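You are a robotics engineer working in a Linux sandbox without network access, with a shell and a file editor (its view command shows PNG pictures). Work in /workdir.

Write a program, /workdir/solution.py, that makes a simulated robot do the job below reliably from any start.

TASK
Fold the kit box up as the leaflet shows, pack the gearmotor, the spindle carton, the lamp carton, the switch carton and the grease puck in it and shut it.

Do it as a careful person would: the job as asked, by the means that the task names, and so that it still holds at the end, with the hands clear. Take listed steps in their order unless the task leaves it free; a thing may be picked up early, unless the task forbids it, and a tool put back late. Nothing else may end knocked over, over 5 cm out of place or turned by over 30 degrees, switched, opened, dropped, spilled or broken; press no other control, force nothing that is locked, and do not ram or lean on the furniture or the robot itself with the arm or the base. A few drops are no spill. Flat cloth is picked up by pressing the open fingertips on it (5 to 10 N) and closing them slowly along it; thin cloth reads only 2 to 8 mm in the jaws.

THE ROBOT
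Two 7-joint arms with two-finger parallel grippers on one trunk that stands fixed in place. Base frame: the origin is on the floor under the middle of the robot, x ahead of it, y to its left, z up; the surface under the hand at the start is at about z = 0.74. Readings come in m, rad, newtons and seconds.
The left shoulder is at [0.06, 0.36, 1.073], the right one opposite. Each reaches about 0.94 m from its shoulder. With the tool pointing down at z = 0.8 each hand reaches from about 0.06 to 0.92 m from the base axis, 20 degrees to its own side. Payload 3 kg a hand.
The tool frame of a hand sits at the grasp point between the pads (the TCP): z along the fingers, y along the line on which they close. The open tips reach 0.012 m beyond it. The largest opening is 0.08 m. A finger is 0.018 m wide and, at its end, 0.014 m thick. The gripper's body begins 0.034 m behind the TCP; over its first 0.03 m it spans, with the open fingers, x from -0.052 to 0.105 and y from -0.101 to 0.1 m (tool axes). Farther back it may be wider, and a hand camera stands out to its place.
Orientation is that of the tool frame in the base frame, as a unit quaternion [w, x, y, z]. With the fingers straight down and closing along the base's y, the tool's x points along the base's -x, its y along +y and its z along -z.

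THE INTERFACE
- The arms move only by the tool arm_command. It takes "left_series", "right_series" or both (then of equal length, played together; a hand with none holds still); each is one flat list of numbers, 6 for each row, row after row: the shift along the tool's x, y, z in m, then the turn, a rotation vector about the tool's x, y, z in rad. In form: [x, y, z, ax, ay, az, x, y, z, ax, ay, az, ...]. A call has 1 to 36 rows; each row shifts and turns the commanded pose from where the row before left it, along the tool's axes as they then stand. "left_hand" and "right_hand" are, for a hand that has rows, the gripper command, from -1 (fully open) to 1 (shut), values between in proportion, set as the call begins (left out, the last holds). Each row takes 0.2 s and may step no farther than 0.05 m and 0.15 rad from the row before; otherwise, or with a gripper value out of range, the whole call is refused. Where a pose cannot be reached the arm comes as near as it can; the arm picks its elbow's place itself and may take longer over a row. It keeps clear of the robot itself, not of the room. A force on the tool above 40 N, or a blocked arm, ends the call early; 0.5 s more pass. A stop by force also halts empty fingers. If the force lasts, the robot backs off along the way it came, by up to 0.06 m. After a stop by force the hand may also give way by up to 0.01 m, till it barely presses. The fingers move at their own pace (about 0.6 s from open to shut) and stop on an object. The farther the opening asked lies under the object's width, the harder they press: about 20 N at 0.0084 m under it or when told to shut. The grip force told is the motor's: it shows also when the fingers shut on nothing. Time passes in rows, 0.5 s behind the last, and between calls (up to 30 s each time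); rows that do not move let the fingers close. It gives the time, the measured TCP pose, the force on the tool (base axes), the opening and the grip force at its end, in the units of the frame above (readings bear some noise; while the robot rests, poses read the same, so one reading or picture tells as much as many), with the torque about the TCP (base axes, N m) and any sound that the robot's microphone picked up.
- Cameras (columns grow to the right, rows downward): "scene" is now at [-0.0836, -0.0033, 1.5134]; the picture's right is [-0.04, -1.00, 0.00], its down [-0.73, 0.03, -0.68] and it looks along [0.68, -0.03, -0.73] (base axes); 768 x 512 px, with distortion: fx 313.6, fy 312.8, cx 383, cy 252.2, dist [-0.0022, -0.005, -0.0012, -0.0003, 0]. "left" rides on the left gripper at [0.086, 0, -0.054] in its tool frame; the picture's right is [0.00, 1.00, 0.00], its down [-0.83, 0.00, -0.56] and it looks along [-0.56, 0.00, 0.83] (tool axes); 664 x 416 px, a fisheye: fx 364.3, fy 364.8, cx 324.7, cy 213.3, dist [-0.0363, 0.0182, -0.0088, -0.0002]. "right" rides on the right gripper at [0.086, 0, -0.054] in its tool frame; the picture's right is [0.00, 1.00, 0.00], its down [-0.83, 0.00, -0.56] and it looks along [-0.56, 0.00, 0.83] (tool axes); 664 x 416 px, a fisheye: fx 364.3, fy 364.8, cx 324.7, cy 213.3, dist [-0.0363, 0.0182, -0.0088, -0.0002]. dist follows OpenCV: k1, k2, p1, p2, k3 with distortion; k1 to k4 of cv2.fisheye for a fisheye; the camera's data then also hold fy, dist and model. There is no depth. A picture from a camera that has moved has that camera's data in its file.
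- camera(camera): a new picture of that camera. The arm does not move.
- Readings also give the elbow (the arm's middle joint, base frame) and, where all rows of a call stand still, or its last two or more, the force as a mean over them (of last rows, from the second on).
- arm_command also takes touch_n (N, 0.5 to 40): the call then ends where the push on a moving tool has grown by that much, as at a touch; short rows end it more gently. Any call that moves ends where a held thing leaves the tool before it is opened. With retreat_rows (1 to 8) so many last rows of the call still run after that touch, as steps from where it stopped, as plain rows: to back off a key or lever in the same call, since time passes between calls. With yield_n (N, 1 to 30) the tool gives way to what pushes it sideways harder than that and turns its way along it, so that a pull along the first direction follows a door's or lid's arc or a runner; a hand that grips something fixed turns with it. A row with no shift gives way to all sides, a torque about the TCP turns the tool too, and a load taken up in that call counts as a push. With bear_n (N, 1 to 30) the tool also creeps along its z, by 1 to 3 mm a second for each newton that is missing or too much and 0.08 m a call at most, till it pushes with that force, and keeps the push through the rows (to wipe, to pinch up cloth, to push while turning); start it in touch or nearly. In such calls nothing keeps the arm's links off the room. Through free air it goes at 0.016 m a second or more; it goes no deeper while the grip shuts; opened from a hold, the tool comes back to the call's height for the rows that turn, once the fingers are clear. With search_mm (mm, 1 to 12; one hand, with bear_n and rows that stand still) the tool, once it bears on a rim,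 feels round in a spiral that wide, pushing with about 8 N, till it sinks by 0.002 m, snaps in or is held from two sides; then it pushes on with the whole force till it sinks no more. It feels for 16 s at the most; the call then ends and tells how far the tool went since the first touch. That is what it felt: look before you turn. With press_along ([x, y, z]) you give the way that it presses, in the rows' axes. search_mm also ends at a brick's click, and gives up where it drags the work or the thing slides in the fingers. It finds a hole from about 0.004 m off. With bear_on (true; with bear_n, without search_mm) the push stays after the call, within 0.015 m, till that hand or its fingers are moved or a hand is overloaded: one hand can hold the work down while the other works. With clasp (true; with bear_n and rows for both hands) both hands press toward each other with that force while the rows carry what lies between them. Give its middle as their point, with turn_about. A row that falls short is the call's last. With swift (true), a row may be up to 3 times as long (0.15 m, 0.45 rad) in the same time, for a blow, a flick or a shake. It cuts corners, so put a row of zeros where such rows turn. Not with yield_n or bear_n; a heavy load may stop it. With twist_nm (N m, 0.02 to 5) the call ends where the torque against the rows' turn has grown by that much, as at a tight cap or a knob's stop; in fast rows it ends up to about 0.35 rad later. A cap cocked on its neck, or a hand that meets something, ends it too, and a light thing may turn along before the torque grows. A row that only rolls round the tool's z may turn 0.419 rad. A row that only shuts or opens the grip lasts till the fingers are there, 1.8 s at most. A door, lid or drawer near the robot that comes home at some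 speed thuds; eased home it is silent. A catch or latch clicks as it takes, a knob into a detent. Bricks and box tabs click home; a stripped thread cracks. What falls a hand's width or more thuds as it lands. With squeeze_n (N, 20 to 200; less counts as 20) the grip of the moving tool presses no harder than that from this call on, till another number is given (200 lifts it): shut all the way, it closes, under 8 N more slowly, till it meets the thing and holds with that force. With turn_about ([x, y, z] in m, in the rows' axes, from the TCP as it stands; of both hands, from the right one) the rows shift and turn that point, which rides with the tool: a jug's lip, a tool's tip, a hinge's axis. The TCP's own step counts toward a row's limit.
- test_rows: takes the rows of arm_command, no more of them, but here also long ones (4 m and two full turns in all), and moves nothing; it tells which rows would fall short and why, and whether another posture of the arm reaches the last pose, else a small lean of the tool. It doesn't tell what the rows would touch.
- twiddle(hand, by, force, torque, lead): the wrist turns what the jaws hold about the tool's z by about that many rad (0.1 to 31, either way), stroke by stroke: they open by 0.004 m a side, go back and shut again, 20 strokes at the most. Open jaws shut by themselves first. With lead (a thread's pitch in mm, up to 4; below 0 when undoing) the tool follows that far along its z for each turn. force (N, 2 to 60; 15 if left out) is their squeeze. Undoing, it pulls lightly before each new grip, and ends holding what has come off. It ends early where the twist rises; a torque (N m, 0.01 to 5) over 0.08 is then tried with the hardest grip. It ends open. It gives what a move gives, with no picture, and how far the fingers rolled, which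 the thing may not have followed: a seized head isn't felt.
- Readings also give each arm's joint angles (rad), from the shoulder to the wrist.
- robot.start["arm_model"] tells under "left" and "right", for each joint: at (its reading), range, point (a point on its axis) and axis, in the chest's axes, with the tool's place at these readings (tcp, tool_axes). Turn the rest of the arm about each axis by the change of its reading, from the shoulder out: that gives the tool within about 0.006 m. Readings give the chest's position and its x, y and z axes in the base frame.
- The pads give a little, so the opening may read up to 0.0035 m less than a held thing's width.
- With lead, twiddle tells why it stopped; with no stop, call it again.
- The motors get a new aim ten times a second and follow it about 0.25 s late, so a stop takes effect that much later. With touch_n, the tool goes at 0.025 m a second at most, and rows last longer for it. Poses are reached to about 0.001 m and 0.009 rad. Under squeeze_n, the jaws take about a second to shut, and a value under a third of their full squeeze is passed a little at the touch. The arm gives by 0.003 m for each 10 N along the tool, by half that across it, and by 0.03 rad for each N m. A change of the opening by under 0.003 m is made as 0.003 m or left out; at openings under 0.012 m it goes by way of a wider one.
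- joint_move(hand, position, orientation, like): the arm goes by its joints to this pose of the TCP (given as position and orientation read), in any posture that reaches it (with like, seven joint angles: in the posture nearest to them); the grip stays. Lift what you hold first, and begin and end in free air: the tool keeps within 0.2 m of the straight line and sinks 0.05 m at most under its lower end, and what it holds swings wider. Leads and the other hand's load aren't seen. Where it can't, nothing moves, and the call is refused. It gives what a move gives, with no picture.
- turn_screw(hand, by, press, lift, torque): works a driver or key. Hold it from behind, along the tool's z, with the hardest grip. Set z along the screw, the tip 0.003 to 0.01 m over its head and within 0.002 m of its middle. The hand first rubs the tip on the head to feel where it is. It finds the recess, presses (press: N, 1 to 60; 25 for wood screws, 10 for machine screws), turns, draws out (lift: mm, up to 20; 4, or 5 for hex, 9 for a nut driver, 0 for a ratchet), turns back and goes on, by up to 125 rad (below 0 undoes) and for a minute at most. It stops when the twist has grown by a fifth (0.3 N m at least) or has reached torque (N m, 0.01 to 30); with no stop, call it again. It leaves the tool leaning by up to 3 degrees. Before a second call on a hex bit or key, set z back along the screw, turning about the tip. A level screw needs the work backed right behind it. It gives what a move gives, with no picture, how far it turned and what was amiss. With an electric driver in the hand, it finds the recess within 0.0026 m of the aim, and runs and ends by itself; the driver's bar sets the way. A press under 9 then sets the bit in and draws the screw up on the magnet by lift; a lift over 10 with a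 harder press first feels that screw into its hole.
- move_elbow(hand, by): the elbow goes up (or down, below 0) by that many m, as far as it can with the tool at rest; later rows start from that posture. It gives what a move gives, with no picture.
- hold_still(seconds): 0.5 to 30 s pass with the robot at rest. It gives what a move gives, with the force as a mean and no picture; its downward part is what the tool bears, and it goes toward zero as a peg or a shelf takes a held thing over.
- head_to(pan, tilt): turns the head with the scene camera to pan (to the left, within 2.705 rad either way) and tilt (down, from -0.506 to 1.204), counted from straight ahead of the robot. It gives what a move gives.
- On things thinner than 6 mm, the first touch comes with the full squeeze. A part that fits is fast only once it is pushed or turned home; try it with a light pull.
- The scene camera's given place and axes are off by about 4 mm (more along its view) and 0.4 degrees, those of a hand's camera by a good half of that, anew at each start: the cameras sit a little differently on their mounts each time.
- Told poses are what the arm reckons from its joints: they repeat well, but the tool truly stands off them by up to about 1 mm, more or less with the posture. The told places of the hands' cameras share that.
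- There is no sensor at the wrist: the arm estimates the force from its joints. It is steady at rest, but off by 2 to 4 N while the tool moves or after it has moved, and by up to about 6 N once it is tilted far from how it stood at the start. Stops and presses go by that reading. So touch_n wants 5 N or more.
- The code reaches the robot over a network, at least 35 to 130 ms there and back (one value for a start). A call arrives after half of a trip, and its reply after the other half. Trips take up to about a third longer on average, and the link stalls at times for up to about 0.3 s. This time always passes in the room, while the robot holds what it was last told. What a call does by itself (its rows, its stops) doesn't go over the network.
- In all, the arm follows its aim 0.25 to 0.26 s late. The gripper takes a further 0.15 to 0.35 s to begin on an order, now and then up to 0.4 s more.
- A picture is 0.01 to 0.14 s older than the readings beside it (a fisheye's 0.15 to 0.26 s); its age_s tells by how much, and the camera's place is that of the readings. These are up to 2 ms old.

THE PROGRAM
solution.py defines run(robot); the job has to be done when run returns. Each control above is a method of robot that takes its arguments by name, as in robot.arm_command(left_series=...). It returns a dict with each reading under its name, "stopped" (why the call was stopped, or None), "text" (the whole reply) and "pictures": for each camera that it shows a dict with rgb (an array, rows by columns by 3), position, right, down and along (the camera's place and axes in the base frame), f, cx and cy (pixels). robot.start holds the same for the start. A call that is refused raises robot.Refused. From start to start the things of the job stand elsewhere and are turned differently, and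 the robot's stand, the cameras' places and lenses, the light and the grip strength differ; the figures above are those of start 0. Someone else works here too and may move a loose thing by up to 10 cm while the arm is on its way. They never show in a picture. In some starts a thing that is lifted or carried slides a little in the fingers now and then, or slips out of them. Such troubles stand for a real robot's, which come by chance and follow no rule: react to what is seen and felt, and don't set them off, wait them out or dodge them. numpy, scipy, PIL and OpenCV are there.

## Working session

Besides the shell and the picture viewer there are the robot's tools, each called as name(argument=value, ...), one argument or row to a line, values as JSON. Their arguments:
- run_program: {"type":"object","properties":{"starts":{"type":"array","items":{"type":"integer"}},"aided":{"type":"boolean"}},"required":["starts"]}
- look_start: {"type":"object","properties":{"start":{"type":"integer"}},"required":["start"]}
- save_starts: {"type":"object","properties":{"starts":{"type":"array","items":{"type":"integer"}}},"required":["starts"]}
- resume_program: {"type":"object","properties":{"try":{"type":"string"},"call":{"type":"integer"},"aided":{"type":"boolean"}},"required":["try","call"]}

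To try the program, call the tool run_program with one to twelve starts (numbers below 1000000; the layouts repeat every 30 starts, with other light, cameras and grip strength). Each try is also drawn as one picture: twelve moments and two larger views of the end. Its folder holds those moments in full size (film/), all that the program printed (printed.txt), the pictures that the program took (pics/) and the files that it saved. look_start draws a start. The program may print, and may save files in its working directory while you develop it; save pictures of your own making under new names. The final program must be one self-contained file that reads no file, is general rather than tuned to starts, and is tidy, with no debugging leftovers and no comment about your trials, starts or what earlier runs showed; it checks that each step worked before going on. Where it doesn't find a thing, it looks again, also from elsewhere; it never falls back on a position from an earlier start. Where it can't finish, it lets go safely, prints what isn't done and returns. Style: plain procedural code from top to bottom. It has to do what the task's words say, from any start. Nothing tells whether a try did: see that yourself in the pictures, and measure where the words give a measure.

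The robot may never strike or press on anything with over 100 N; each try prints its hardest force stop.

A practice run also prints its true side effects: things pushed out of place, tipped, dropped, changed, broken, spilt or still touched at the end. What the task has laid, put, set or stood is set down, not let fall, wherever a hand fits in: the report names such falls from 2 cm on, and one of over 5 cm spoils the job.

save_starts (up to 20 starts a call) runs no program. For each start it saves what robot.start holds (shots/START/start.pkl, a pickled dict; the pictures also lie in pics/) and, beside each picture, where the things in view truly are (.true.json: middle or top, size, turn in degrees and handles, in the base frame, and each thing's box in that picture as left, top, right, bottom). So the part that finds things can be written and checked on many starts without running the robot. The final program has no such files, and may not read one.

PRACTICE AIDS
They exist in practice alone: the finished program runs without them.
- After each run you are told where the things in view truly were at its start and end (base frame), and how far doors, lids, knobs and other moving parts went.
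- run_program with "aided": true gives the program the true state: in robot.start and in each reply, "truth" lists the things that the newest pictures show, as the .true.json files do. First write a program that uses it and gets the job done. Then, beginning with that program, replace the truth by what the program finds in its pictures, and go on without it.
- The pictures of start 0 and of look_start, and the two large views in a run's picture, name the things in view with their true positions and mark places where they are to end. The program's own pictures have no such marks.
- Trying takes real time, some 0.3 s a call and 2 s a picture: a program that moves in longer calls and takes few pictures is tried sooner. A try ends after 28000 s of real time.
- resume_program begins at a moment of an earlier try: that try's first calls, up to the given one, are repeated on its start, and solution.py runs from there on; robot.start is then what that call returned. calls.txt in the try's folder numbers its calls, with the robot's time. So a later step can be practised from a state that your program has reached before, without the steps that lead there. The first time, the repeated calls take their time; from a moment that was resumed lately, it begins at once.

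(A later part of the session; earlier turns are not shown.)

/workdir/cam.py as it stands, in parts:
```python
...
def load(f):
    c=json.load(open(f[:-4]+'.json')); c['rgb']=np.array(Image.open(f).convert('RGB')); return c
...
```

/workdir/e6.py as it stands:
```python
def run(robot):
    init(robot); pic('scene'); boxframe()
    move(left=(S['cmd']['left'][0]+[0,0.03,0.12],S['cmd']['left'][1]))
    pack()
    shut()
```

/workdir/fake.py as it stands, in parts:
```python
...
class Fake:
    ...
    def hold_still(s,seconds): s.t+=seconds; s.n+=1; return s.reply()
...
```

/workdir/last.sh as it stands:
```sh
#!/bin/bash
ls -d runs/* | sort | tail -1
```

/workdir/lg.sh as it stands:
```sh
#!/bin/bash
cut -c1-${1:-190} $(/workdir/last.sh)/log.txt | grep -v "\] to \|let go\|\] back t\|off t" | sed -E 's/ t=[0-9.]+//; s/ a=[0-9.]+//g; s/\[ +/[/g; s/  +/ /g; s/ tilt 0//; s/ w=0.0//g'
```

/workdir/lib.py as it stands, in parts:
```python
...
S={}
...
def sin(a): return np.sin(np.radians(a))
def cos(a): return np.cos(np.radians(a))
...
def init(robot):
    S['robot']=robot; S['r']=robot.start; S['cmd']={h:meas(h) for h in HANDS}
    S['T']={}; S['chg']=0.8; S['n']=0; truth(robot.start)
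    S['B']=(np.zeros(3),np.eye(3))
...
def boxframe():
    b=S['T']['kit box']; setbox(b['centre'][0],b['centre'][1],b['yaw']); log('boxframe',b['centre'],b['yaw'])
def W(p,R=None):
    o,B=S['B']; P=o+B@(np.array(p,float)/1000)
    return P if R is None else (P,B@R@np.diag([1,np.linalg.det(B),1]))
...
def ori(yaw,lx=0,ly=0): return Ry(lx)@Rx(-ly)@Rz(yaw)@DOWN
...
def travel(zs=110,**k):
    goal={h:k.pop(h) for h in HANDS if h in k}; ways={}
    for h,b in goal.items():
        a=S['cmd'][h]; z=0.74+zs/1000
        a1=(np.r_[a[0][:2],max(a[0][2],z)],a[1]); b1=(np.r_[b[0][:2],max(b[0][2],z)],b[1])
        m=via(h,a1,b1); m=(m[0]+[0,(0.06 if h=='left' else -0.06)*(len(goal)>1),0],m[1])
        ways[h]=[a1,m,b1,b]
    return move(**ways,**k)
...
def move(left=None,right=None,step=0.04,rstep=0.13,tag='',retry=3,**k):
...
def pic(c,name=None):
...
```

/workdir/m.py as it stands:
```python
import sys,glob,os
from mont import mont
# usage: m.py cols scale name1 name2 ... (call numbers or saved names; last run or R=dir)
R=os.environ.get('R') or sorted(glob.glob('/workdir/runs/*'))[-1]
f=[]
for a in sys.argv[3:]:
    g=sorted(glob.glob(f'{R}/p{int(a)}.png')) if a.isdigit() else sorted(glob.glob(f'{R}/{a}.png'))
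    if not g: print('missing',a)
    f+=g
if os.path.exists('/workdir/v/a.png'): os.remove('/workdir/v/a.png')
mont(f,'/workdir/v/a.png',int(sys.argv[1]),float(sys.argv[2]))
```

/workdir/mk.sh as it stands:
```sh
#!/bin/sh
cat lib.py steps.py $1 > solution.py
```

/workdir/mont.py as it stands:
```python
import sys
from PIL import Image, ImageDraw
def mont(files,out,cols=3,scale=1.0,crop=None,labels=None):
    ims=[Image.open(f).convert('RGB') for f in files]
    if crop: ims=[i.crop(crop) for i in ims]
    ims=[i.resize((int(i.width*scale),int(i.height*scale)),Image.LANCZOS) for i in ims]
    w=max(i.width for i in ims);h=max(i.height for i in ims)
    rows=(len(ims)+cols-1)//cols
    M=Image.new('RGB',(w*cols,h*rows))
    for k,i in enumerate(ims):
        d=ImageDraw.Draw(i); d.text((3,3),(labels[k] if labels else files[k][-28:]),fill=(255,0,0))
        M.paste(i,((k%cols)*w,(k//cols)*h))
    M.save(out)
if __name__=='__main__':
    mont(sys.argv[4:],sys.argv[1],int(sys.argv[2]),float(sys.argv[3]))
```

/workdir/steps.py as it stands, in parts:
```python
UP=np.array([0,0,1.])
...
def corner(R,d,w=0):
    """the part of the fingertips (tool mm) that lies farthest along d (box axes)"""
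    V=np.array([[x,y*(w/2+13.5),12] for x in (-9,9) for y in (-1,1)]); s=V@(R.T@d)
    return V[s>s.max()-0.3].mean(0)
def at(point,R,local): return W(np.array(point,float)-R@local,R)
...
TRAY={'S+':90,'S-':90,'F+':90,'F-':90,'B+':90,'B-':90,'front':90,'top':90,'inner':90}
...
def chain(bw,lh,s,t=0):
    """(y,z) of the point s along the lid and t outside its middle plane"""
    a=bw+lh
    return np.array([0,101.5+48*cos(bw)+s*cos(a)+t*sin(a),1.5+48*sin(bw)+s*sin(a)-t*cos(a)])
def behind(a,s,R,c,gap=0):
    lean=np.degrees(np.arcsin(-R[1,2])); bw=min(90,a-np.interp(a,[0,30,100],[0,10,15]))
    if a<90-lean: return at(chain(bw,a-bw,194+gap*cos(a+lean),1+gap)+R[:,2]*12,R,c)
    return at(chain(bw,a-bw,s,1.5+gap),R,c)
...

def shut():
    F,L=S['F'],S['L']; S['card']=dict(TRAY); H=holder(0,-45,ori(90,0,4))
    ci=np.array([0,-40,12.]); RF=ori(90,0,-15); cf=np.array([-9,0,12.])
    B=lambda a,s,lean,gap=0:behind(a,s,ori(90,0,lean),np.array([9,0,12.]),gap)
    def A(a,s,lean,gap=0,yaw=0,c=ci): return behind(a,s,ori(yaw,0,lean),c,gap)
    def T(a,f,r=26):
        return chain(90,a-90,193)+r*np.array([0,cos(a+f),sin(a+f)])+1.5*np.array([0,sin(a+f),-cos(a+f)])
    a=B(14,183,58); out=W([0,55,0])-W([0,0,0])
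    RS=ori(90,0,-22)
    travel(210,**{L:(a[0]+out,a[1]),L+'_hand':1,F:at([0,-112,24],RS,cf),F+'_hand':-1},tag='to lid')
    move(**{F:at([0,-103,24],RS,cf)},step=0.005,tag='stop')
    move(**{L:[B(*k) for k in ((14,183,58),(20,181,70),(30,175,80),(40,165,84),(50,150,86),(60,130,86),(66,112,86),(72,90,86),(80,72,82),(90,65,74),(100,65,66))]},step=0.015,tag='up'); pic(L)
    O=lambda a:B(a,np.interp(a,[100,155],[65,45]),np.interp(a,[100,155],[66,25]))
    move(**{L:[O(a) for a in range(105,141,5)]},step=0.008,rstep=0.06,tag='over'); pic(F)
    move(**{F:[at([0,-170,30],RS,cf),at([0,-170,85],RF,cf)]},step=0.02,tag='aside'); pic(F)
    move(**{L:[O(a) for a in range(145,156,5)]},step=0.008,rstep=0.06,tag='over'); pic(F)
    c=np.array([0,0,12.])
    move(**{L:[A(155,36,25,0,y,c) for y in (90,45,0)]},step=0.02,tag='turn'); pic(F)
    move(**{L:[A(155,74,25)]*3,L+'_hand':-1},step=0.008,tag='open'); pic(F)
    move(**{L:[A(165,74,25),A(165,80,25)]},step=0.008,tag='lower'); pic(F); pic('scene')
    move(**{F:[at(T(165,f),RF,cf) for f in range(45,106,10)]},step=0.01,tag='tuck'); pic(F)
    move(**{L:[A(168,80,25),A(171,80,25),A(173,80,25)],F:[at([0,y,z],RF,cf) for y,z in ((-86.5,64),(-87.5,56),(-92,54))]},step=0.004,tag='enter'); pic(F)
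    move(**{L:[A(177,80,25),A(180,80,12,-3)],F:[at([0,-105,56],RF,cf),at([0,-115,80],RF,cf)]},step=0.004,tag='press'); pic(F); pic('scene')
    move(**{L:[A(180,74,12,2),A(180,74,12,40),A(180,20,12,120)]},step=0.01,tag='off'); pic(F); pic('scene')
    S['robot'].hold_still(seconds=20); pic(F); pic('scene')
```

View /workdir/runs/052_start4/film.png

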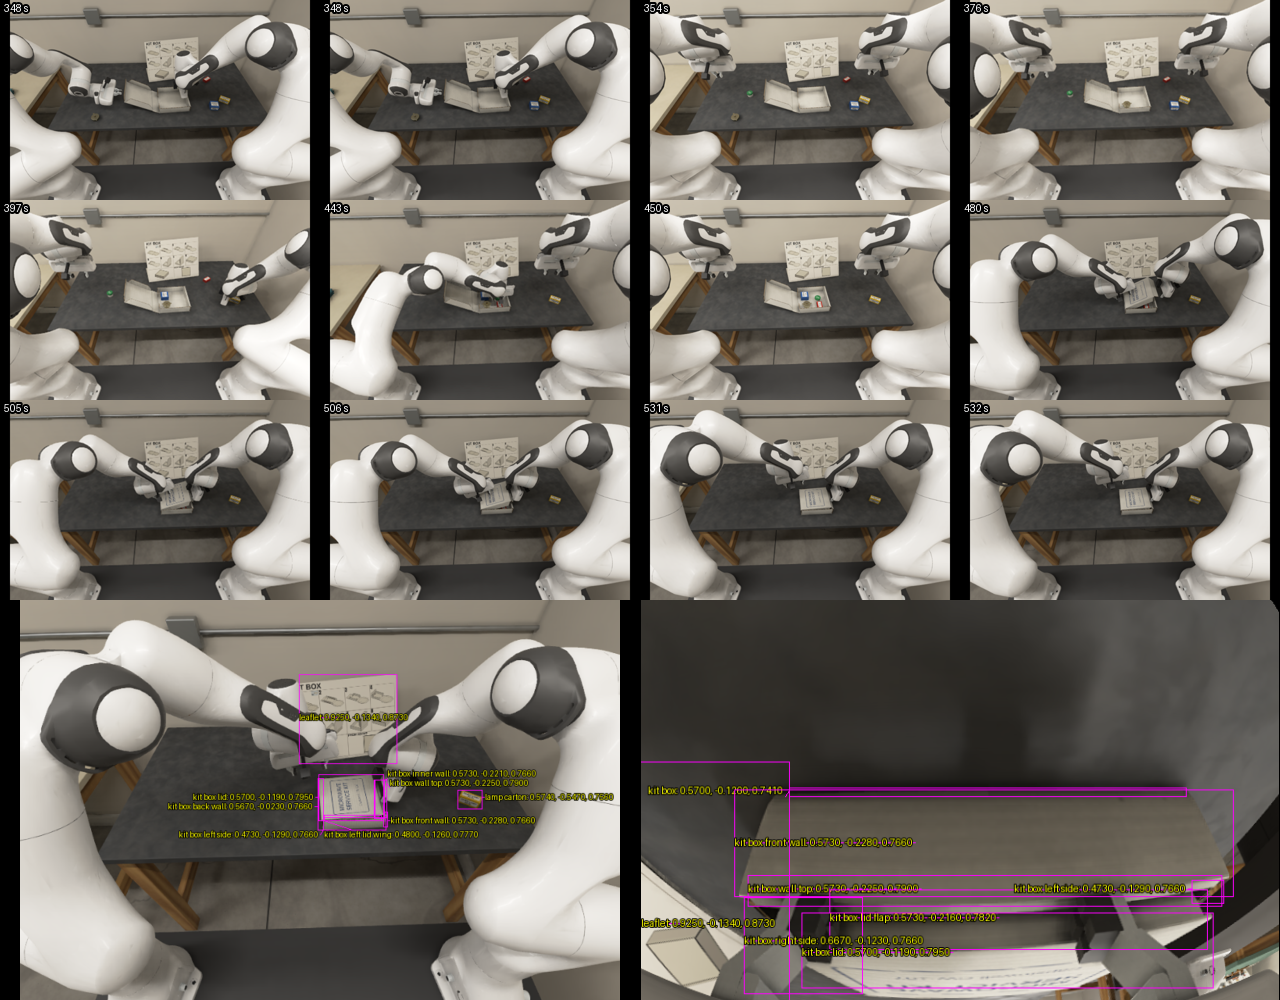

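```bash
cd /workdir
python3 - <<'E'
s=open('steps.py').read()
a=s.index("def shut()")
s=s[:a]+'''def shut():
    F,L=S['F'],S['L']; S['card']=dict(TRAY)
    RF=ori(90,0,-8); RS=ori(90,0,-22); cf=np.array([-9,0,12.])
    B=lambda a,s,lean,gap=0:behind(a,s,ori(90,0,lean),np.array([9,0,12.]),gap)
    def A(al,yaw=0,y=104,lean=30,up=0):
        yf=y-80*cos(lean); z=49.5+1.5/cos(al)+(101.5-yf)*sin(al)/cos(al)+up
        return at([0,yf+40*cos(lean),z-40*sin(lean)],ori(yaw,0,lean),np.array([0,0,12.]))
    def T(a,f,r=26):
        return at(chain(90,a-90,193)+r*np.array([0,cos(a+f),sin(a+f)])+1.5*np.array([0,sin(a+f),-cos(a+f)]),RF,cf)
    a=B(14,183,58); out=W([0,55,0])-W([0,0,0])
    travel(210,**{L:(a[0]+out,a[1]),L+'_hand':1,F:at([0,-112,24],RS,cf),F+'_hand':-1},tag='to lid')
    move(**{F:at([0,-103,24],RS,cf)},step=0.005,tag='stop')
    move(**{L:[B(*k) for k in ((14,183,58),(20,181,70),(30,175,80),(40,165,84),(50,150,86),(60,130,86),(66,112,86),(72,90,86),(80,72,82),(90,65,74),(100,65,66))]},step=0.015,tag='up'); pic(L)
    move(**{L:[B(a,np.interp(a,[100,135],[65,56]),np.interp(a,[100,135],[66,34])) for a in range(105,136,5)]+[A(38,y,106) for y in (90,45,0)]},step=0.008,tag='over'); pic(F)
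    move(**{L:A(38,0,106),L+'_hand':-1},tag='open'); pic(F)
    move(**{F:[at([0,-170,30],RS,cf),at([0,-170,105],RF,cf)]},step=0.02,tag='aside'); pic(F)
    move(**{L:[A(28,0,107),A(24,0,106),A(20)]},step=0.006,tag='lower'); pic(F); pic('scene')
    move(**{F:[T(160,f) for f in range(35,106,10)]},step=0.008,tag='tuck'); pic(F)
    move(**{L:[A(15),A(12),A(9)],F:[T(165,109),T(168,110),T(171,106)]},step=0.004,tag='enter'); pic(F)
    move(**{L:[A(7),A(3)],F:[at([0,-100,56],RF,cf),at([0,-115,70],RF,cf)]},step=0.004,tag='in'); pic(F); pic('scene')
    move(**{L:[A(3,0,108,up=4),A(3,0,110,up=70),A(3,0,160,up=130)]},step=0.015,tag='off'); pic(F); pic('scene')
    R=ori(90,0,-5); c=corner(R,-UP,80)
    move(**{F:[at([0,-75,85],R,c),at([0,-75,60],R,c),at([0,-75,48],R,c)]},step=0.005,tag='press'); pic(F)
    move(**{F:[at([0,-75,60],R,c),at([0,-75,160],R,c)]},step=0.02,tag='off'); pic(F); pic('scene')
    S['robot'].hold_still(seconds=20); pic(F); pic('scene')
'''
open('steps.py','w').write(s)
open('e6.py','w').write("def run(robot):\n    init(robot); pic('scene'); boxframe()\n    shut()\n")
E
./mk.sh e6.py; sed -n 257,261p runs/052_start4/calls.txt; J=052_start4:52 python3 fake.py 4 0.587 -0.111 3 -v
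```

```text
257 444.9 s camera
258 450.0 s arm_command
259 450.2 s camera
260 456.2 s arm_command
261 457.3 s arm_command
2 to lid aa 412 ha 440 hh 999 tab 24 lim 61 q6 40 card 21 err 0 
3 stop aa 495 ha 432 hh 999 tab 24 lim 84 q6 39 card 12 err 0 
4 up aa 241 ha 156 hh 180 tab 24 lim 78 q6 39 card 12 err 0 
6 over aa 111 ha 80 hh 113 tab 30 lim 55 q6 26 card 12 err 0 
8 open aa 136 ha 87 hh 109 tab 30 lim 83 q6 26 card 12 err 0 
10 aside aa 151 ha 101 hh 125 tab 31 lim 77 q6 26 card 29 err 0 
12 lower aa 157 ha 152 hh 141 tab 45 lim 77 q6 22 card 44 err 0 
15 tuck aa 83 ha 91 hh 54 tab 45 lim 77 q6 22 card 44 err 0 
17 enter aa 81 ha 85 hh 54 tab 31 lim 78 q6 20 card 32 err 0 
19 in aa 84 ha 88 hh 63 tab 24 lim 77 q6 19 card 26 err 0 
22 off aa 109 ha 92 hh 89 tab 28 lim 77 q6 20 card 31 err 0 
25 press aa 118 ha 70 hh 101 tab 92 lim 80 q6 40 card 34 err 0 
27 off aa 103 ha 71 hh 83 tab 104 lim 83 q6 40 card 45 err 0 
calls 32 time 61
```

resume_program(
  try="052_start4",
  call=259,
  aided=true,
)

```text
start 4: the program ran to its end; ended at 517 s after 32 calls; force stops 0; side effects: none; picture: runs/053_start4/film.png
truly, at the start (base frame, m): kit box middle [0.568, -0.111, 0.741], turned 3.0 degrees; gearmotor middle [0.458, 0.394, 0.756], turned -148.0 degrees; kit box inside top [0.568, -0.11, 0.743], turned 3.0 degrees; spindle carton middle [0.526, -0.386, 0.757], turned -97.0 degrees; lamp carton middle [0.575, -0.473, 0.756], turned -122.0 degrees; switch carton middle [0.801, -0.406, 0.751], turned 125.0 degrees; grease puck middle [0.662, 0.34, 0.755], turned 50.0 degrees; kit box left front ear middle [0.453, -0.244, 0.741], turned to -0.0 degrees (shut 90.0, open 0.0); kit box inner wall middle [0.576, -0.291, 0.741],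 turned to 0.0 degrees (shut 90.0, open 0.0); kit box wall top middle [0.575, -0.264, 0.741], turned to 0.0 degrees (shut 90.0, open 0.0); kit box front wall middle [0.574, -0.237, 0.741], turned to -0.0 degrees (shut 90.0, open 0.0); kit box left back ear middle [0.441, 0.008, 0.741], turned to 0.0 degrees (shut 90.0, open 0.0); kit box left lid wing middle [0.445, 0.133, 0.741], turned to 0.0 degrees (shut 90.0, open 0.0); kit box left side middle [0.447, -0.117, 0.741], turned to 0.0 degrees (shut 90.0, open 0.0); kit box back wall middle [0.562, 0.014, 0.741], turned to -0.0 degrees (shut 90.0, open 0.0); kit box lid middle [0.556, 0.135, 0.741], turned to 0.0 degrees (shut 90.0, open 0.0)
truly, at the end (base frame, m): lamp carton middle [0.574, -0.547, 0.756], turned -123.0 degrees; kit box wall top middle [0.587, -0.21, 0.79], turned to 89.4 degrees (shut 90.0, open 0.0); kit box lid middle [0.582, -0.104, 0.788], turned to 93.2 degrees (shut 90.0, open 0.0); kit box lid flap middle [0.587, -0.201, 0.768], turned to 86.5 degrees (shut 90.0, open 0.0); kit box back wall middle [0.577, -0.009, 0.766], turned to 87.5 degrees (shut 90.0, open 0.0); kit box inner wall middle [0.587, -0.206, 0.766], turned to 89.7 degrees (shut 90.0, open 0.0); kit box front wall middle [0.587, -0.213, 0.766], turned to 89.4 degrees (shut 90.0, open 0.0); kit box right lid wing middle [0.671, -0.103, 0.77], turned to 98.0 degrees (shut 90.0, open 0.0); kit box left lid wing middle [0.492, -0.112, 0.77], turned to 96.8 degrees (shut 90.0, open 0.0); kit box right side middle [0.679, -0.107, 0.766], turned to 89.3 degrees (shut 90.0, open 0.0); kit box left side middle [0.485, -0.116, 0.766], turned to 89.3 degrees (shut 90.0, open 0.0); leaflet middle [0.925, -0.134, 0.873], turned -81.0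 degrees
truly, parts that move: kit box left front ear turns from 90 (shut) to 0 (open) degrees: -0 at the start, -0 to -0 on the way, -0 at the end; kit box inner wall turns from 90 (shut) to 0 (open) degrees: 0 at the start, 0 to 89.7 on the way, 89.7 at the end; kit box wall top turns from 90 (shut) to 0 (open) degrees: 0 at the start, 0 to 89.5 on the way, 89.4 at the end; kit box front wall turns from 90 (shut) to 0 (open) degrees: -0 at the start, -0 to 89.4 on the way, 89.4 at the end; kit box left back ear turns from 90 (shut) to 0 (open) degrees: 0 at the start, 0 to 90.1 on the way, 90 at the end; kit box left lid wing turns from 90 (shut) to 0 (open) degrees: 0 at the start, 0 to 97.6 on the way, 96.8 at the end; kit box left side turns from 90 (shut) to 0 (open) degrees: 0 at the start, 0 to 89.3 on the way, 89.3 at the end; kit box back wall turns from 90 (shut) to 0 (open) degrees: -0 at the start, -0 to 90.5 on the way, 87.5 at the end
```

```bash
cd /workdir && ./lg.sh 200;  python3 m.py 3 0.6 9 11 13 16 18 20 23 28 29
```

```text
[1] pic scene: LF=63, WT=90, FW=89, IW=90, LLW=98, L=2, RLW=99, LS=89, RS=89 box [587. -111. 741.] yaw 3.0
boxframe [0.587, -0.111, 0.741] 3.0
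[3] stop r: p=[1.1 -115.5 31.7] e=[1.1 0.3 -0.1] F=[2 1 2] w=79.5 
[4] up l: p=[-0.6 110.9 109.4] e=[-0.6 0.4 -0.8] F=[0 -1 -3] 
[5] pic left: L=8, BW=90, LBE=90, RBE=90 box [0.1 2. 1. ] yaw 3.0
[6] over l: p=[-0.8 78.1 92.2] e=[-0.8 0.8 -0.2] F=[0 1 0] 
[7] pic right: L=49 box [-5.9 2.3 1. ] yaw 4.0
[8] open l: p=[-0.7 77.6 91.6] e=[-0.7 0.3 -0.8] F=[0 0 0] w=79.5 
[9] pic right: L=54 box [-4.9 1.3 1. ] yaw 3.0
[10] aside r: p=[0.5 -180.8 115.7] e=[0.5 -0.2 0.1] F=[0 0 3] w=79.5 
[11] pic right: box [-4.9 1.3 1. ] yaw 3.0
[12] lower l: p=[-0.4 76.1 65.1] e=[-0.4 0.8 -0.7] F=[-1 1 -1] w=79.5 
[13] pic right: L=70 box [-4.9 1.3 1. ] yaw 3.0
[14] pic scene: box [-4.9 1.3 1. ] yaw 3.0
[15] tuck r: p=[0.9 -96.2 101.4] e=[0.9 -2. 1. ] F=[2 -3 1] w=79.5 
[16] pic right: LF=85, BW=86, L=79 box [-4.9 1.3 1. ] yaw 3.0
[17] enter l: p=[-0.3 77.3 51.8] e=[-0.3 2. -0.2] F=[0 4 0] w=79.9 r: p=[0.7 -98.4 65.4] e=[0.7 -0.3 1.1] F=[2 -3 3] w=79.5 
[18] pic right: LF=97, BW=87, L=88 box [-4.9 2.3 1. ] yaw 3.0
[19] in l: p=[-0.5 75.4 45. ] e=[-0.5 0.1 0.1] F=[0 -1 0] w=79.9 r: p=[0.3 -125.1 81.5] e=[0.3 0.5 0.9] F=[0 1 -1] w=79.5 
[20] pic right: LF=89, L=90 box [-5. 0.3 1. ] yaw 3.0
[21] pic scene: 
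[23] pic right: box [-5. 0.3 1. ] yaw 3.0
[24] pic scene: box [-5. 0.3 1. ] yaw 3.0
[25] press r: p=[0.5 -66.6 61.5] e=[0.5 0.5 0.8] F=[1 0 2] w=79.5 
[26] pic right: LF=86, L=93
[28] pic right: 
[29] pic scene: 
[30] pic right: 
[31] pic scene: 
```

View /workdir/v/a.png

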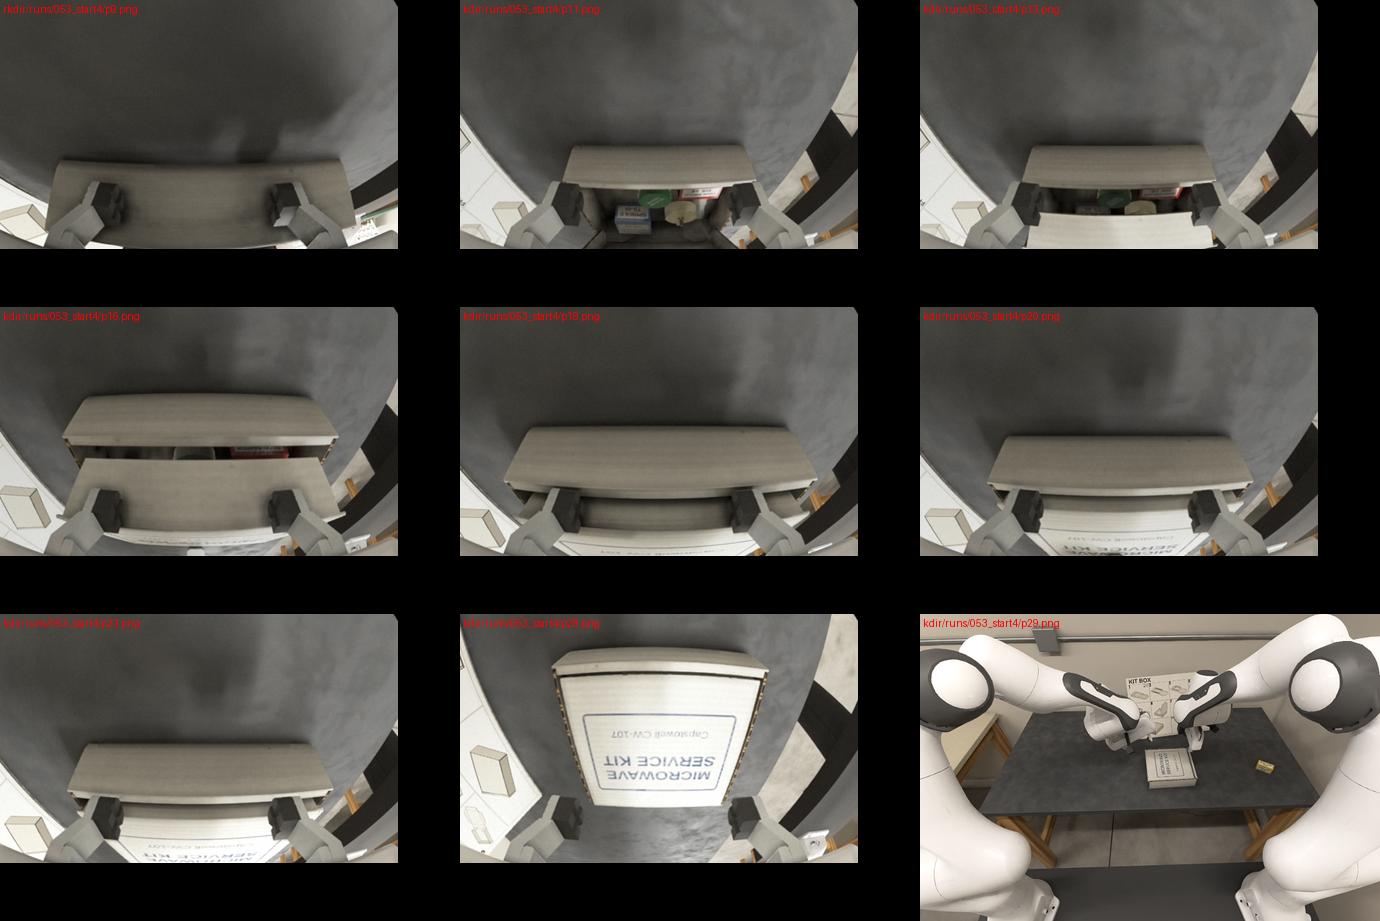

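```bash
cd /workdir
cp steps.py steps_053.py; cat tab.py; python3 tab.py | cut -c1-200
```

```text
import json,glob,pickle,numpy as np
for s in range(30):
    T={}
    for c in ('scene','left','right'):
        try:
            for t in json.load(open(f'shots/{s}/pics/000_{c}.true.json'))['things']: T[t['name']]=t
        except Exception as e: print(e)
    b=T.get('kit box')
    d=pickle.load(open(f'shots/{s}/start.pkl','rb'))
    print(s,'box',b['centre'],b['size'],b['yaw'],T.get('kit box inside',{}).get('size'), 'leaf',T.get('leaflet',{}).get('centre'),T.get('leaflet',{}).get('size'),T.get('leaflet',{}).get('yaw'),d['chest position'])
    print('    ',' | '.join(f"{n[:4]} {T[n]['centre'][:2]} {T[n]['size']} {T[n]['yaw']}" for n in ('gearmotor','spindle carton','lamp carton','switch carton','grease puck') if n in T))
    print('    other', [n for n in T if not n.startswith('kit box') and n not in ('gearmotor','spindle carton','lamp carton','switch carton','grease puck','leaflet')])
0 box [0.569, -0.083, 0.741] [0.193, 0.203, 0.003] -26.0 [0.166, 0.166] leaf None None None [0.0001, -0.0001, 1.073]
     gear [0.513, 0.371] [0.066, 0.05, 0.033] 122.0 | spin [0.825, -0.374] [0.054, 0.054, 0.034] -79.0 | lamp [0.492, -0.538] [0.068, 0.032, 0.032] -132.0 | swit [0.437, -0.423] [0.054, 0.034, 0.022] 
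    other []
1 box [0.57, 0.065, 0.741] [0.193, 0.203, 0.003] 155.0 [0.166, 0.166] leaf [0.857, -0.091, 0.873] [0.42, 0.193, 0.265] -97.0 [0.0001, -0.0, 1.073]
     gear [0.682, 0.39] [0.066, 0.05, 0.033] 165.0 | spin [0.436, -0.456] [0.054, 0.054, 0.034] 104.0 | lamp [0.637, -0.529] [0.068, 0.032, 0.032] -74.0 | swit [0.665, -0.318] [0.054, 0.034, 0.022] -1
    other []
2 box [0.596, 0.163, 0.741] [0.193, 0.203, 0.003] 165.0 [0.166, 0.166] leaf None None None [0.0001, -0.0001, 1.0731]
     gear [0.781, 0.442] [0.066, 0.05, 0.033] 65.0 | spin [0.659, -0.345] [0.054, 0.054, 0.034] 154.0 | lamp [0.752, -0.276] [0.068, 0.032, 0.032] 41.0 | swit [0.527, -0.392] [0.054, 0.034, 0.022] -16
    other []
3 box [0.565, -0.038, 0.741] [0.193, 0.203, 0.003] -26.0 [0.166, 0.166] leaf None None None [0.0001, -0.0, 1.0728]
     gear [0.664, 0.382] [0.066, 0.05, 0.033] 64.0 | spin [0.631, -0.359] [0.054, 0.054, 0.034] -130.0 | lamp [0.622, -0.486] [0.068, 0.032, 0.032] -170.0 | swit [0.49, -0.403] [0.054, 0.034, 0.022] -
    other []
4 box [0.568, -0.111, 0.741] [0.193, 0.203, 0.003] 3.0 [0.166, 0.166] leaf None None None [0.0001, -0.0001, 1.0729]
     gear [0.458, 0.394] [0.066, 0.05, 0.033] -148.0 | spin [0.526, -0.386] [0.054, 0.054, 0.034] -97.0 | lamp [0.575, -0.473] [0.068, 0.032, 0.032] -122.0 | swit [0.801, -0.406] [0.054, 0.034, 0.022]
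    other []
5 box [0.682, -0.032, 0.741] [0.193, 0.203, 0.003] 16.0 [0.166, 0.166] leaf None None None [0.0, -0.0001, 1.0731]
     gear [0.684, 0.517] [0.066, 0.05, 0.033] -162.0 | spin [0.633, -0.418] [0.054, 0.054, 0.034] 41.0 | lamp [0.892, -0.376] [0.068, 0.032, 0.032] 3.0 | swit [0.881, -0.207] [0.054, 0.034, 0.022] 156
    other []
6 box [0.5, -0.148, 0.741] [0.193, 0.203, 0.003] 14.0 [0.166, 0.166] leaf [0.785, -0.204, 0.873] [0.42, 0.193, 0.265] -96.0 [-0.0001, 0.0002, 1.073]
     gear [0.454, 0.359] [0.066, 0.05, 0.033] -20.0 | spin [0.338, -0.429] [0.054, 0.054, 0.034] -20.0 | lamp [0.443, -0.455] [0.068, 0.032, 0.032] 1.0 | swit [0.65, -0.511] [0.054, 0.034, 0.022] 99.0
    other []
7 box [0.646, -0.087, 0.742] [0.193, 0.203, 0.003] 23.0 [0.166, 0.166] leaf None None None [0.0, 0.0001, 1.0731]
     gear [0.751, 0.361] [0.066, 0.05, 0.033] -119.0 | spin [0.477, -0.292] [0.054, 0.054, 0.034] 12.0 | lamp [0.55, -0.409] [0.068, 0.032, 0.032] -39.0 | swit [0.73, -0.361] [0.054, 0.034, 0.022] -10
    other []
8 box [0.558, -0.183, 0.741] [0.193, 0.203, 0.003] -6.0 [0.166, 0.166] leaf None None None [0.0002, -0.0001, 1.0729]
     gear [0.589, 0.426] [0.066, 0.05, 0.033] 13.0 | spin [0.732, -0.545] [0.054, 0.054, 0.034] -160.0 | lamp [0.604, -0.491] [0.068, 0.032, 0.032] -150.0 | swit [0.856, -0.456] [0.054, 0.034, 0.022] 
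    other []
9 box [0.631, 0.027, 0.741] [0.193, 0.203, 0.003] -13.0 [0.166, 0.166] leaf None None None [-0.0001, -0.0, 1.0732]
     gear [0.516, 0.28] [0.066, 0.05, 0.033] 52.0 | spin [0.48, -0.311] [0.054, 0.054, 0.034] -129.0 | lamp [0.814, -0.309] [0.068, 0.032, 0.032] -85.0 | swit [0.587, -0.251] [0.054, 0.034, 0.022] -97
    other []
10 box [0.565, -0.005, 0.741] [0.193, 0.203, 0.003] 42.0 [0.166, 0.166] leaf None None None [0.0001, 0.0, 1.0729]
     gear [0.667, 0.472] [0.066, 0.05, 0.033] 174.0 | spin [0.484, -0.301] [0.054, 0.054, 0.034] -146.0 | lamp [0.56, -0.418] [0.068, 0.032, 0.032] -168.0 | swit [0.733, -0.444] [0.054, 0.034, 0.022] 
    other []
11 box [0.689, -0.069, 0.741] [0.193, 0.203, 0.003] 19.0 [0.166, 0.166] leaf None None None [-0.0, -0.0001, 1.0731]
     gear [0.546, 0.35] [0.066, 0.05, 0.033] -126.0 | spin [0.535, -0.38] [0.054, 0.054, 0.034] 107.0 | lamp [0.792, -0.429] [0.068, 0.032, 0.032] 109.0 | swit [0.71, -0.348] [0.054, 0.034, 0.022] 22.
    other []
12 box [0.676, 0.009, 0.741] [0.193, 0.203, 0.003] -1.0 [0.166, 0.166] leaf None None None [0.0001, 0.0001, 1.073]
     gear [0.598, 0.456] [0.066, 0.05, 0.033] -113.0 | spin [0.894, -0.302] [0.054, 0.054, 0.034] -16.0 | lamp [0.626, -0.419] [0.068, 0.032, 0.032] -158.0 | swit [0.529, -0.249] [0.054, 0.034, 0.022]
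    other []
13 box [0.666, -0.117, 0.741] [0.193, 0.203, 0.003] 24.0 [0.166, 0.166] leaf None None None [-0.0001, -0.0, 1.073]
     gear [0.585, 0.346] [0.066, 0.05, 0.033] 139.0 | spin [0.653, -0.45] [0.054, 0.054, 0.034] 177.0 | lamp [0.702, -0.516] [0.068, 0.032, 0.032] 179.0 | swit [0.542, -0.385] [0.054, 0.034, 0.022] 11
    other []
14 box [0.645, -0.025, 0.741] [0.193, 0.203, 0.003] 52.0 [0.166, 0.166] leaf None None None [0.0001, -0.0002, 1.0731]
     gear [0.484, 0.382] [0.066, 0.05, 0.033] -39.0 | spin [0.532, -0.357] [0.054, 0.054, 0.034] 135.0 | lamp [0.578, -0.263] [0.068, 0.032, 0.032] 164.0 | swit [0.686, -0.427] [0.054, 0.034, 0.022] -
    other []
15 box [0.619, 0.003, 0.741] [0.193, 0.203, 0.003] -24.0 [0.166, 0.166] leaf None None None [0.0, -0.0, 1.0729]
     gear [0.468, 0.226] [0.066, 0.05, 0.033] -160.0 | spin [0.885, -0.2] [0.054, 0.054, 0.034] -65.0 | lamp [0.643, -0.308] [0.068, 0.032, 0.032] 16.0 | swit [0.555, -0.421] [0.054, 0.034, 0.022] -81
    other []
16 box [0.472, -0.198, 0.741] [0.193, 0.203, 0.003] 13.0 [0.166, 0.166] leaf None None None [-0.0, -0.0001, 1.0731]
     gear [0.663, 0.149] [0.066, 0.05, 0.033] 42.0 | spin [0.419, -0.515] [0.054, 0.054, 0.034] 141.0 | lamp [0.357, -0.423] [0.068, 0.032, 0.032] 109.0 | swit [0.6, -0.58] [0.054, 0.034, 0.022] 94.0 
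    other []
17 box [0.735, -0.054, 0.741] [0.193, 0.203, 0.003] 2.0 [0.166, 0.166] leaf None None None [-0.0001, -0.0, 1.0731]
     gear [0.568, 0.33] [0.066, 0.05, 0.033] 177.0 | spin [0.547, -0.19] [0.054, 0.054, 0.034] -165.0 | lamp [0.637, -0.341] [0.068, 0.032, 0.032] 68.0 | swit [0.789, -0.361] [0.054, 0.034, 0.022] 143
    other []
18 box [0.641, -0.073, 0.741] [0.193, 0.203, 0.003] 12.0 [0.166, 0.166] leaf None None None [0.0001, 0.0, 1.073]
     gear [0.655, 0.422] [0.066, 0.05, 0.033] -25.0 | spin [0.581, -0.417] [0.054, 0.054, 0.034] -36.0 | lamp [0.936, -0.29] [0.068, 0.032, 0.032] -91.0 | swit [0.839, -0.357] [0.054, 0.034, 0.022] 13
    other []
19 box [0.557, -0.003, 0.741] [0.193, 0.203, 0.003] -24.0 [0.166, 0.166] leaf None None None [0.0001, -0.0001, 1.0731]
     gear [0.457, 0.377] [0.066, 0.05, 0.033] -105.0 | spin [0.45, -0.373] [0.054, 0.054, 0.034] -55.0 | lamp [0.627, -0.324] [0.068, 0.032, 0.032] 37.0 | swit [0.453, -0.256] [0.054, 0.034, 0.022] -1
    other []
20 box [0.493, -0.102, 0.741] [0.193, 0.203, 0.003] 10.0 [0.166, 0.166] leaf None None None [0.0, 0.0, 1.0729]
     gear [0.466, 0.393] [0.066, 0.05, 0.033] 37.0 | spin [0.717, -0.513] [0.054, 0.054, 0.034] 175.0 | lamp [0.402, -0.385] [0.068, 0.032, 0.032] -45.0 | swit [0.7, -0.306] [0.054, 0.034, 0.022] -112
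    other []
21 box [0.58, 0.054, 0.741] [0.193, 0.203, 0.003] -22.0 [0.166, 0.166] leaf None None None [0.0, -0.0002, 1.0729]
     gear [0.463, 0.318] [0.066, 0.05, 0.033] -94.0 | spin [0.493, -0.187] [0.054, 0.054, 0.034] -93.0 | lamp [0.517, -0.283] [0.068, 0.032, 0.032] -141.0 | swit [0.611, -0.326] [0.054, 0.034, 0.022] 
    other []
22 box [0.662, -0.103, 0.741] [0.193, 0.203, 0.003] 7.0 [0.166, 0.166] leaf None None None [-0.0001, -0.0, 1.073]
     gear [0.651, 0.501] [0.066, 0.05, 0.033] -75.0 | spin [0.478, -0.25] [0.054, 0.054, 0.034] 168.0 | lamp [0.819, -0.354] [0.068, 0.032, 0.032] -165.0 | swit [0.708, -0.413] [0.054, 0.034, 0.022] 7
    other []
23 box [0.6, -0.057, 0.741] [0.193, 0.203, 0.003] -9.0 [0.166, 0.166] leaf None None None [-0.0, -0.0, 1.073]
     gear [0.423, 0.182] [0.066, 0.05, 0.033] 96.0 | spin [0.478, -0.347] [0.054, 0.054, 0.034] 82.0 | lamp [0.595, -0.347] [0.068, 0.032, 0.032] 78.0 | swit [0.559, -0.427] [0.054, 0.034, 0.022] -10.
    other []
24 box [0.528, -0.038, 0.741] [0.193, 0.203, 0.003] 15.0 [0.166, 0.166] leaf None None None [0.0001, -0.0002, 1.073]
     gear [0.399, 0.391] [0.066, 0.05, 0.033] -67.0 | spin [0.581, -0.391] [0.054, 0.054, 0.034] 77.0 | lamp [0.425, -0.29] [0.068, 0.032, 0.032] 136.0 | swit [0.446, -0.423] [0.054, 0.034, 0.022] 41.
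    other []
25 box [0.693, 0.053, 0.741] [0.193, 0.203, 0.003] 180.0 [0.166, 0.166] leaf None None None [-0.0, 0.0, 1.0728]
     gear [0.468, 0.292] [0.066, 0.05, 0.033] -91.0 | spin [0.449, -0.322] [0.054, 0.054, 0.034] 46.0 | lamp [0.559, -0.359] [0.068, 0.032, 0.032] 97.0 | swit [0.454, -0.501] [0.054, 0.034, 0.022] -12
    other []
26 box [0.505, -0.073, 0.741] [0.193, 0.203, 0.003] 11.0 [0.166, 0.166] leaf None None None [0.0, -0.0001, 1.0729]
     gear [0.406, 0.353] [0.066, 0.05, 0.033] -148.0 | spin [0.352, -0.31] [0.054, 0.054, 0.034] -11.0 | lamp [0.451, -0.342] [0.068, 0.032, 0.032] -112.0 | swit [0.393, -0.444] [0.054, 0.034, 0.022] 
    other []
27 box [0.613, -0.106, 0.741] [0.193, 0.203, 0.003] -4.0 [0.166, 0.166] leaf [0.886, 0.094, 0.873] [0.42, 0.193, 0.265] -88.0 [0.0001, 0.0001, 1.073]
     gear [0.456, 0.437] [0.066, 0.05, 0.033] 84.0 | spin [0.712, -0.495] [0.054, 0.054, 0.034] -154.0 | lamp [0.426, -0.272] [0.068, 0.032, 0.032] 98.0 | swit [0.585, -0.404] [0.054, 0.034, 0.022] 15
    other []
28 box [0.58, 0.03, 0.741] [0.193, 0.203, 0.003] 24.0 [0.166, 0.166] leaf None None None [0.0001, -0.0001, 1.0729]
     gear [0.631, 0.572] [0.066, 0.05, 0.033] 158.0 | spin [0.601, -0.291] [0.054, 0.054, 0.034] -104.0 | lamp [0.734, -0.274] [0.068, 0.032, 0.032] 124.0 | swit [0.497, -0.436] [0.054, 0.034, 0.022] 
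    other []
29 box [0.512, -0.147, 0.741] [0.193, 0.203, 0.003] -18.0 [0.166, 0.166] leaf None None None [-0.0, -0.0001, 1.073]
     gear [0.425, 0.28] [0.066, 0.05, 0.033] 83.0 | spin [0.555, -0.59] [0.054, 0.054, 0.034] 141.0 | lamp [0.417, -0.402] [0.068, 0.032, 0.032] -89.0 | swit [0.573, -0.462] [0.054, 0.034, 0.022] -117
    other []
```

```bash
cd /workdir && cat cam.py geo.py t2.py | head -120; ls v | head -50
```

```text
import numpy as np, json, cv2
from PIL import Image
def load(f):
    c=json.load(open(f[:-4]+'.json')); c['rgb']=np.array(Image.open(f).convert('RGB')); return c
def project(c,P):
    P=np.asarray(P,float); d=P-np.array(c['position'])
    x=d@np.array(c['right']);y=d@np.array(c['down']);z=d@np.array(c['along'])
    k=c['dist']
    if c['model']=='fisheye':
        r=np.hypot(x,y)+1e-12; t=np.arctan2(r,z); t2=t*t
        td=t*(1+t2*(k[0]+t2*(k[1]+t2*(k[2]+t2*k[3])))); td=np.where(t>1.3,10,td)
        u=x/r*td;v=y/r*td
    else:
        x=x/z;y=y/z;r2=x*x+y*y;g=1+r2*(k[0]+r2*(k[1]+r2*k[4]))
        u=x*g+2*k[2]*x*y+k[3]*(r2+2*x*x); v=y*g+k[2]*(r2+2*y*y)+2*k[3]*x*y
    return np.stack([u*c['f']+c['cx'],v*c['fy']+c['cy']],-1)
def rect(c,org,yaw,xr,yr,res,z):
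    a=np.radians(yaw); xs=np.arange(xr[0],xr[1],res); ys=np.arange(yr[0],yr[1],res)
    Y,X=np.meshgrid(ys,xs)
    P=np.stack([org[0]+X*np.cos(a)-Y*np.sin(a),org[1]+X*np.sin(a)+Y*np.cos(a),np.full_like(X,z)],-1)
    uv=project(c,P).astype(np.float32)
    return cv2.remap(c['rgb'],uv[...,0],uv[...,1],cv2.INTER_CUBIC)
import json,numpy as np,collections
acc=collections.defaultdict(list)
for s in range(30):
    T={}
    for c in ('scene','left','right'):
        for t in json.load(open(f'shots/{s}/pics/000_{c}.true.json'))['things']: T[t['name']]=t
    b=T['kit box']; a=np.radians(b['yaw']); R=np.array([[np.cos(a),-np.sin(a),0],[np.sin(a),np.cos(a),0],[0,0,1]]); c=np.array(b['centre']); c[2]=0.74
    for n,t in T.items():
        if 'pivot' in t:
            acc[n].append(np.r_[R.T@(t['centre']-c),R.T@(t['pivot']-c),R.T@t['axis'],R.T@(np.array(t['handles'][0])-c) if 'handles' in t else [0,0,0]])
        if n=='kit box inside': acc[n].append(np.r_[R.T@(t['top']-c),np.zeros(9)])
np.set_printoptions(precision=1,suppress=True,linewidth=200)
for n,v in sorted(acc.items()):
    m=np.mean(v,0); print(f'{n:26s}',len(v),'c',m[:3]*1e3,'piv',m[3:6]*1e3,'ax',m[6:9],'h',m[9:]*1e3)
from cam import *
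from PIL import Image,ImageDraw
ims=[]
for s in range(30):
    c=load(f'shots/{s}/pics/000_scene.png')
    im=rect(c,(0,0),0,(0.2,1.2),(-0.8,0.8),0.005,0.74)[::-1,::-1]
    im=Image.fromarray(im.copy()); d=ImageDraw.Draw(im); d.text((2,2),str(s),fill=(255,0,0))
    ims.append(np.array(im))
M=np.vstack([np.hstack(ims[i*5:i*5+5]) for i in range(6)])
Image.fromarray(M).save('v/a.png'); print(M.shape)
a.png
b.png
r003_right.png
r010_right.png
r013_right.png
```

```bash
cd /workdir && python3 t2.py
```

```text
(1200, 1600, 3)
```

View /workdir/v/a.png

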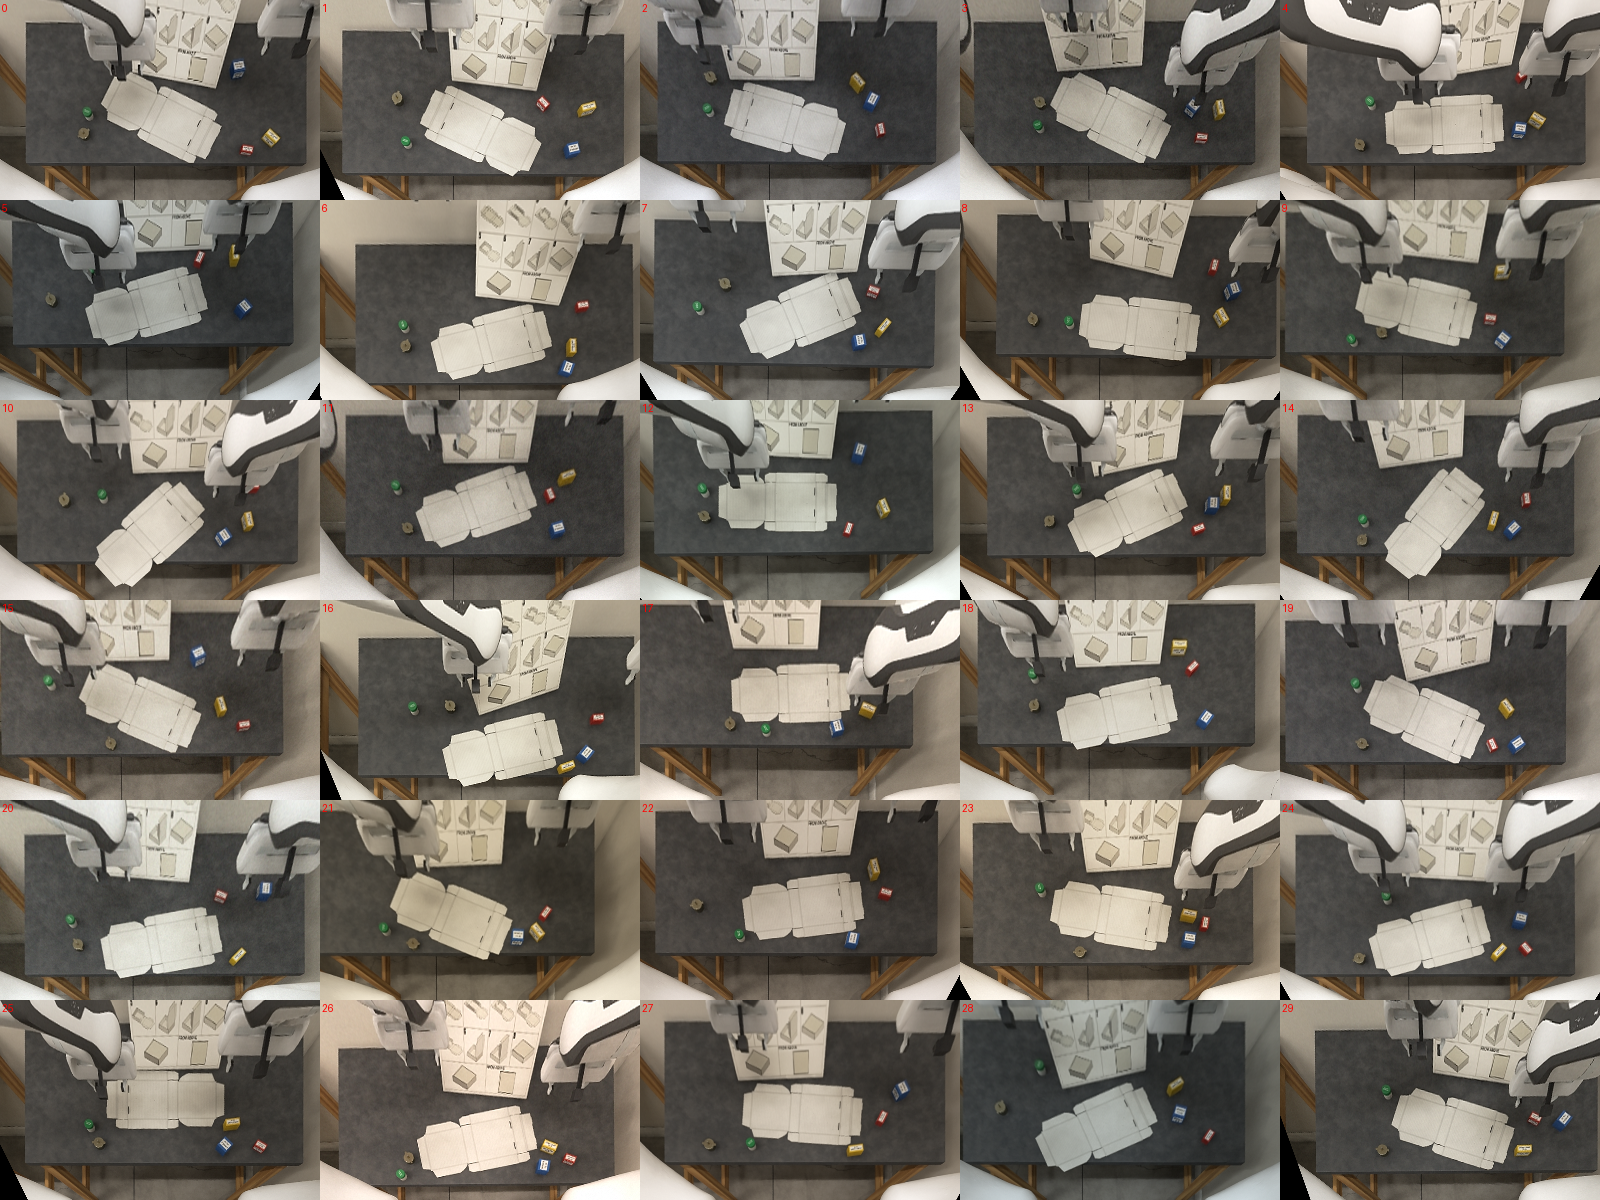

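```bash
cd /workdir && R=runs/052_start4 python3 m.py 3 0.7 6 16 25 34 44 51; python3 - <<'E'
import json
print(json.load(open('/workdir/runs/052_start4/p6.json')))
import pickle
d=pickle.load(open('/workdir/shots/4/start.pkl','rb')); print([k for k in d]); print(d['text'][:300])
E
```

```text
{'position': [0.3845, 0.3473, 0.9019], 'right': [-0.5348, 0.8449, 0.0057], 'down': [0.7022, 0.4407, 0.5593], 'along': [0.4701, 0.3031, -0.8289], 'f': 364.3, 'cx': 324.7, 'cy': 213.3, 'fy': 364.8, 'dist': [-0.0363, 0.0182, -0.0088, -0.0002], 'model': 'fisheye', 'age_s': 0.241}
['stopped', 'text', 'time', 'left_position', 'left_orientation', 'left_ft_force', 'left_wrist_torque', 'left_width', 'left_gripper_force', 'left_joint angles', 'left_elbow', 'right_position', 'right_orientation', 'right_ft_force', 'right_wrist_torque', 'right_width', 'right_gripper_force', 'right_joint angles', 'right_elbow', 'chest position', 'chest axes', 'head pan, tilt', 'pictures', 'arm_model']
time: 0.0
left_position: [0.4069, 0.0546, 1.0571]
left_orientation: [0.0, 0.0, 1.0, 0.0]
left_ft_force: [0.0, 0.0, 0.0]
left_wrist_torque: [0.0, 0.0, 0.0]
left_width: 0.0799
left_gripper_force: 0.0
left_joint angles: [0.55, -0.241, 0.166, 2.374, 0.047, 1.007, 0.686]
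left_elbow: [0.056, 0.347, 1.399]
```

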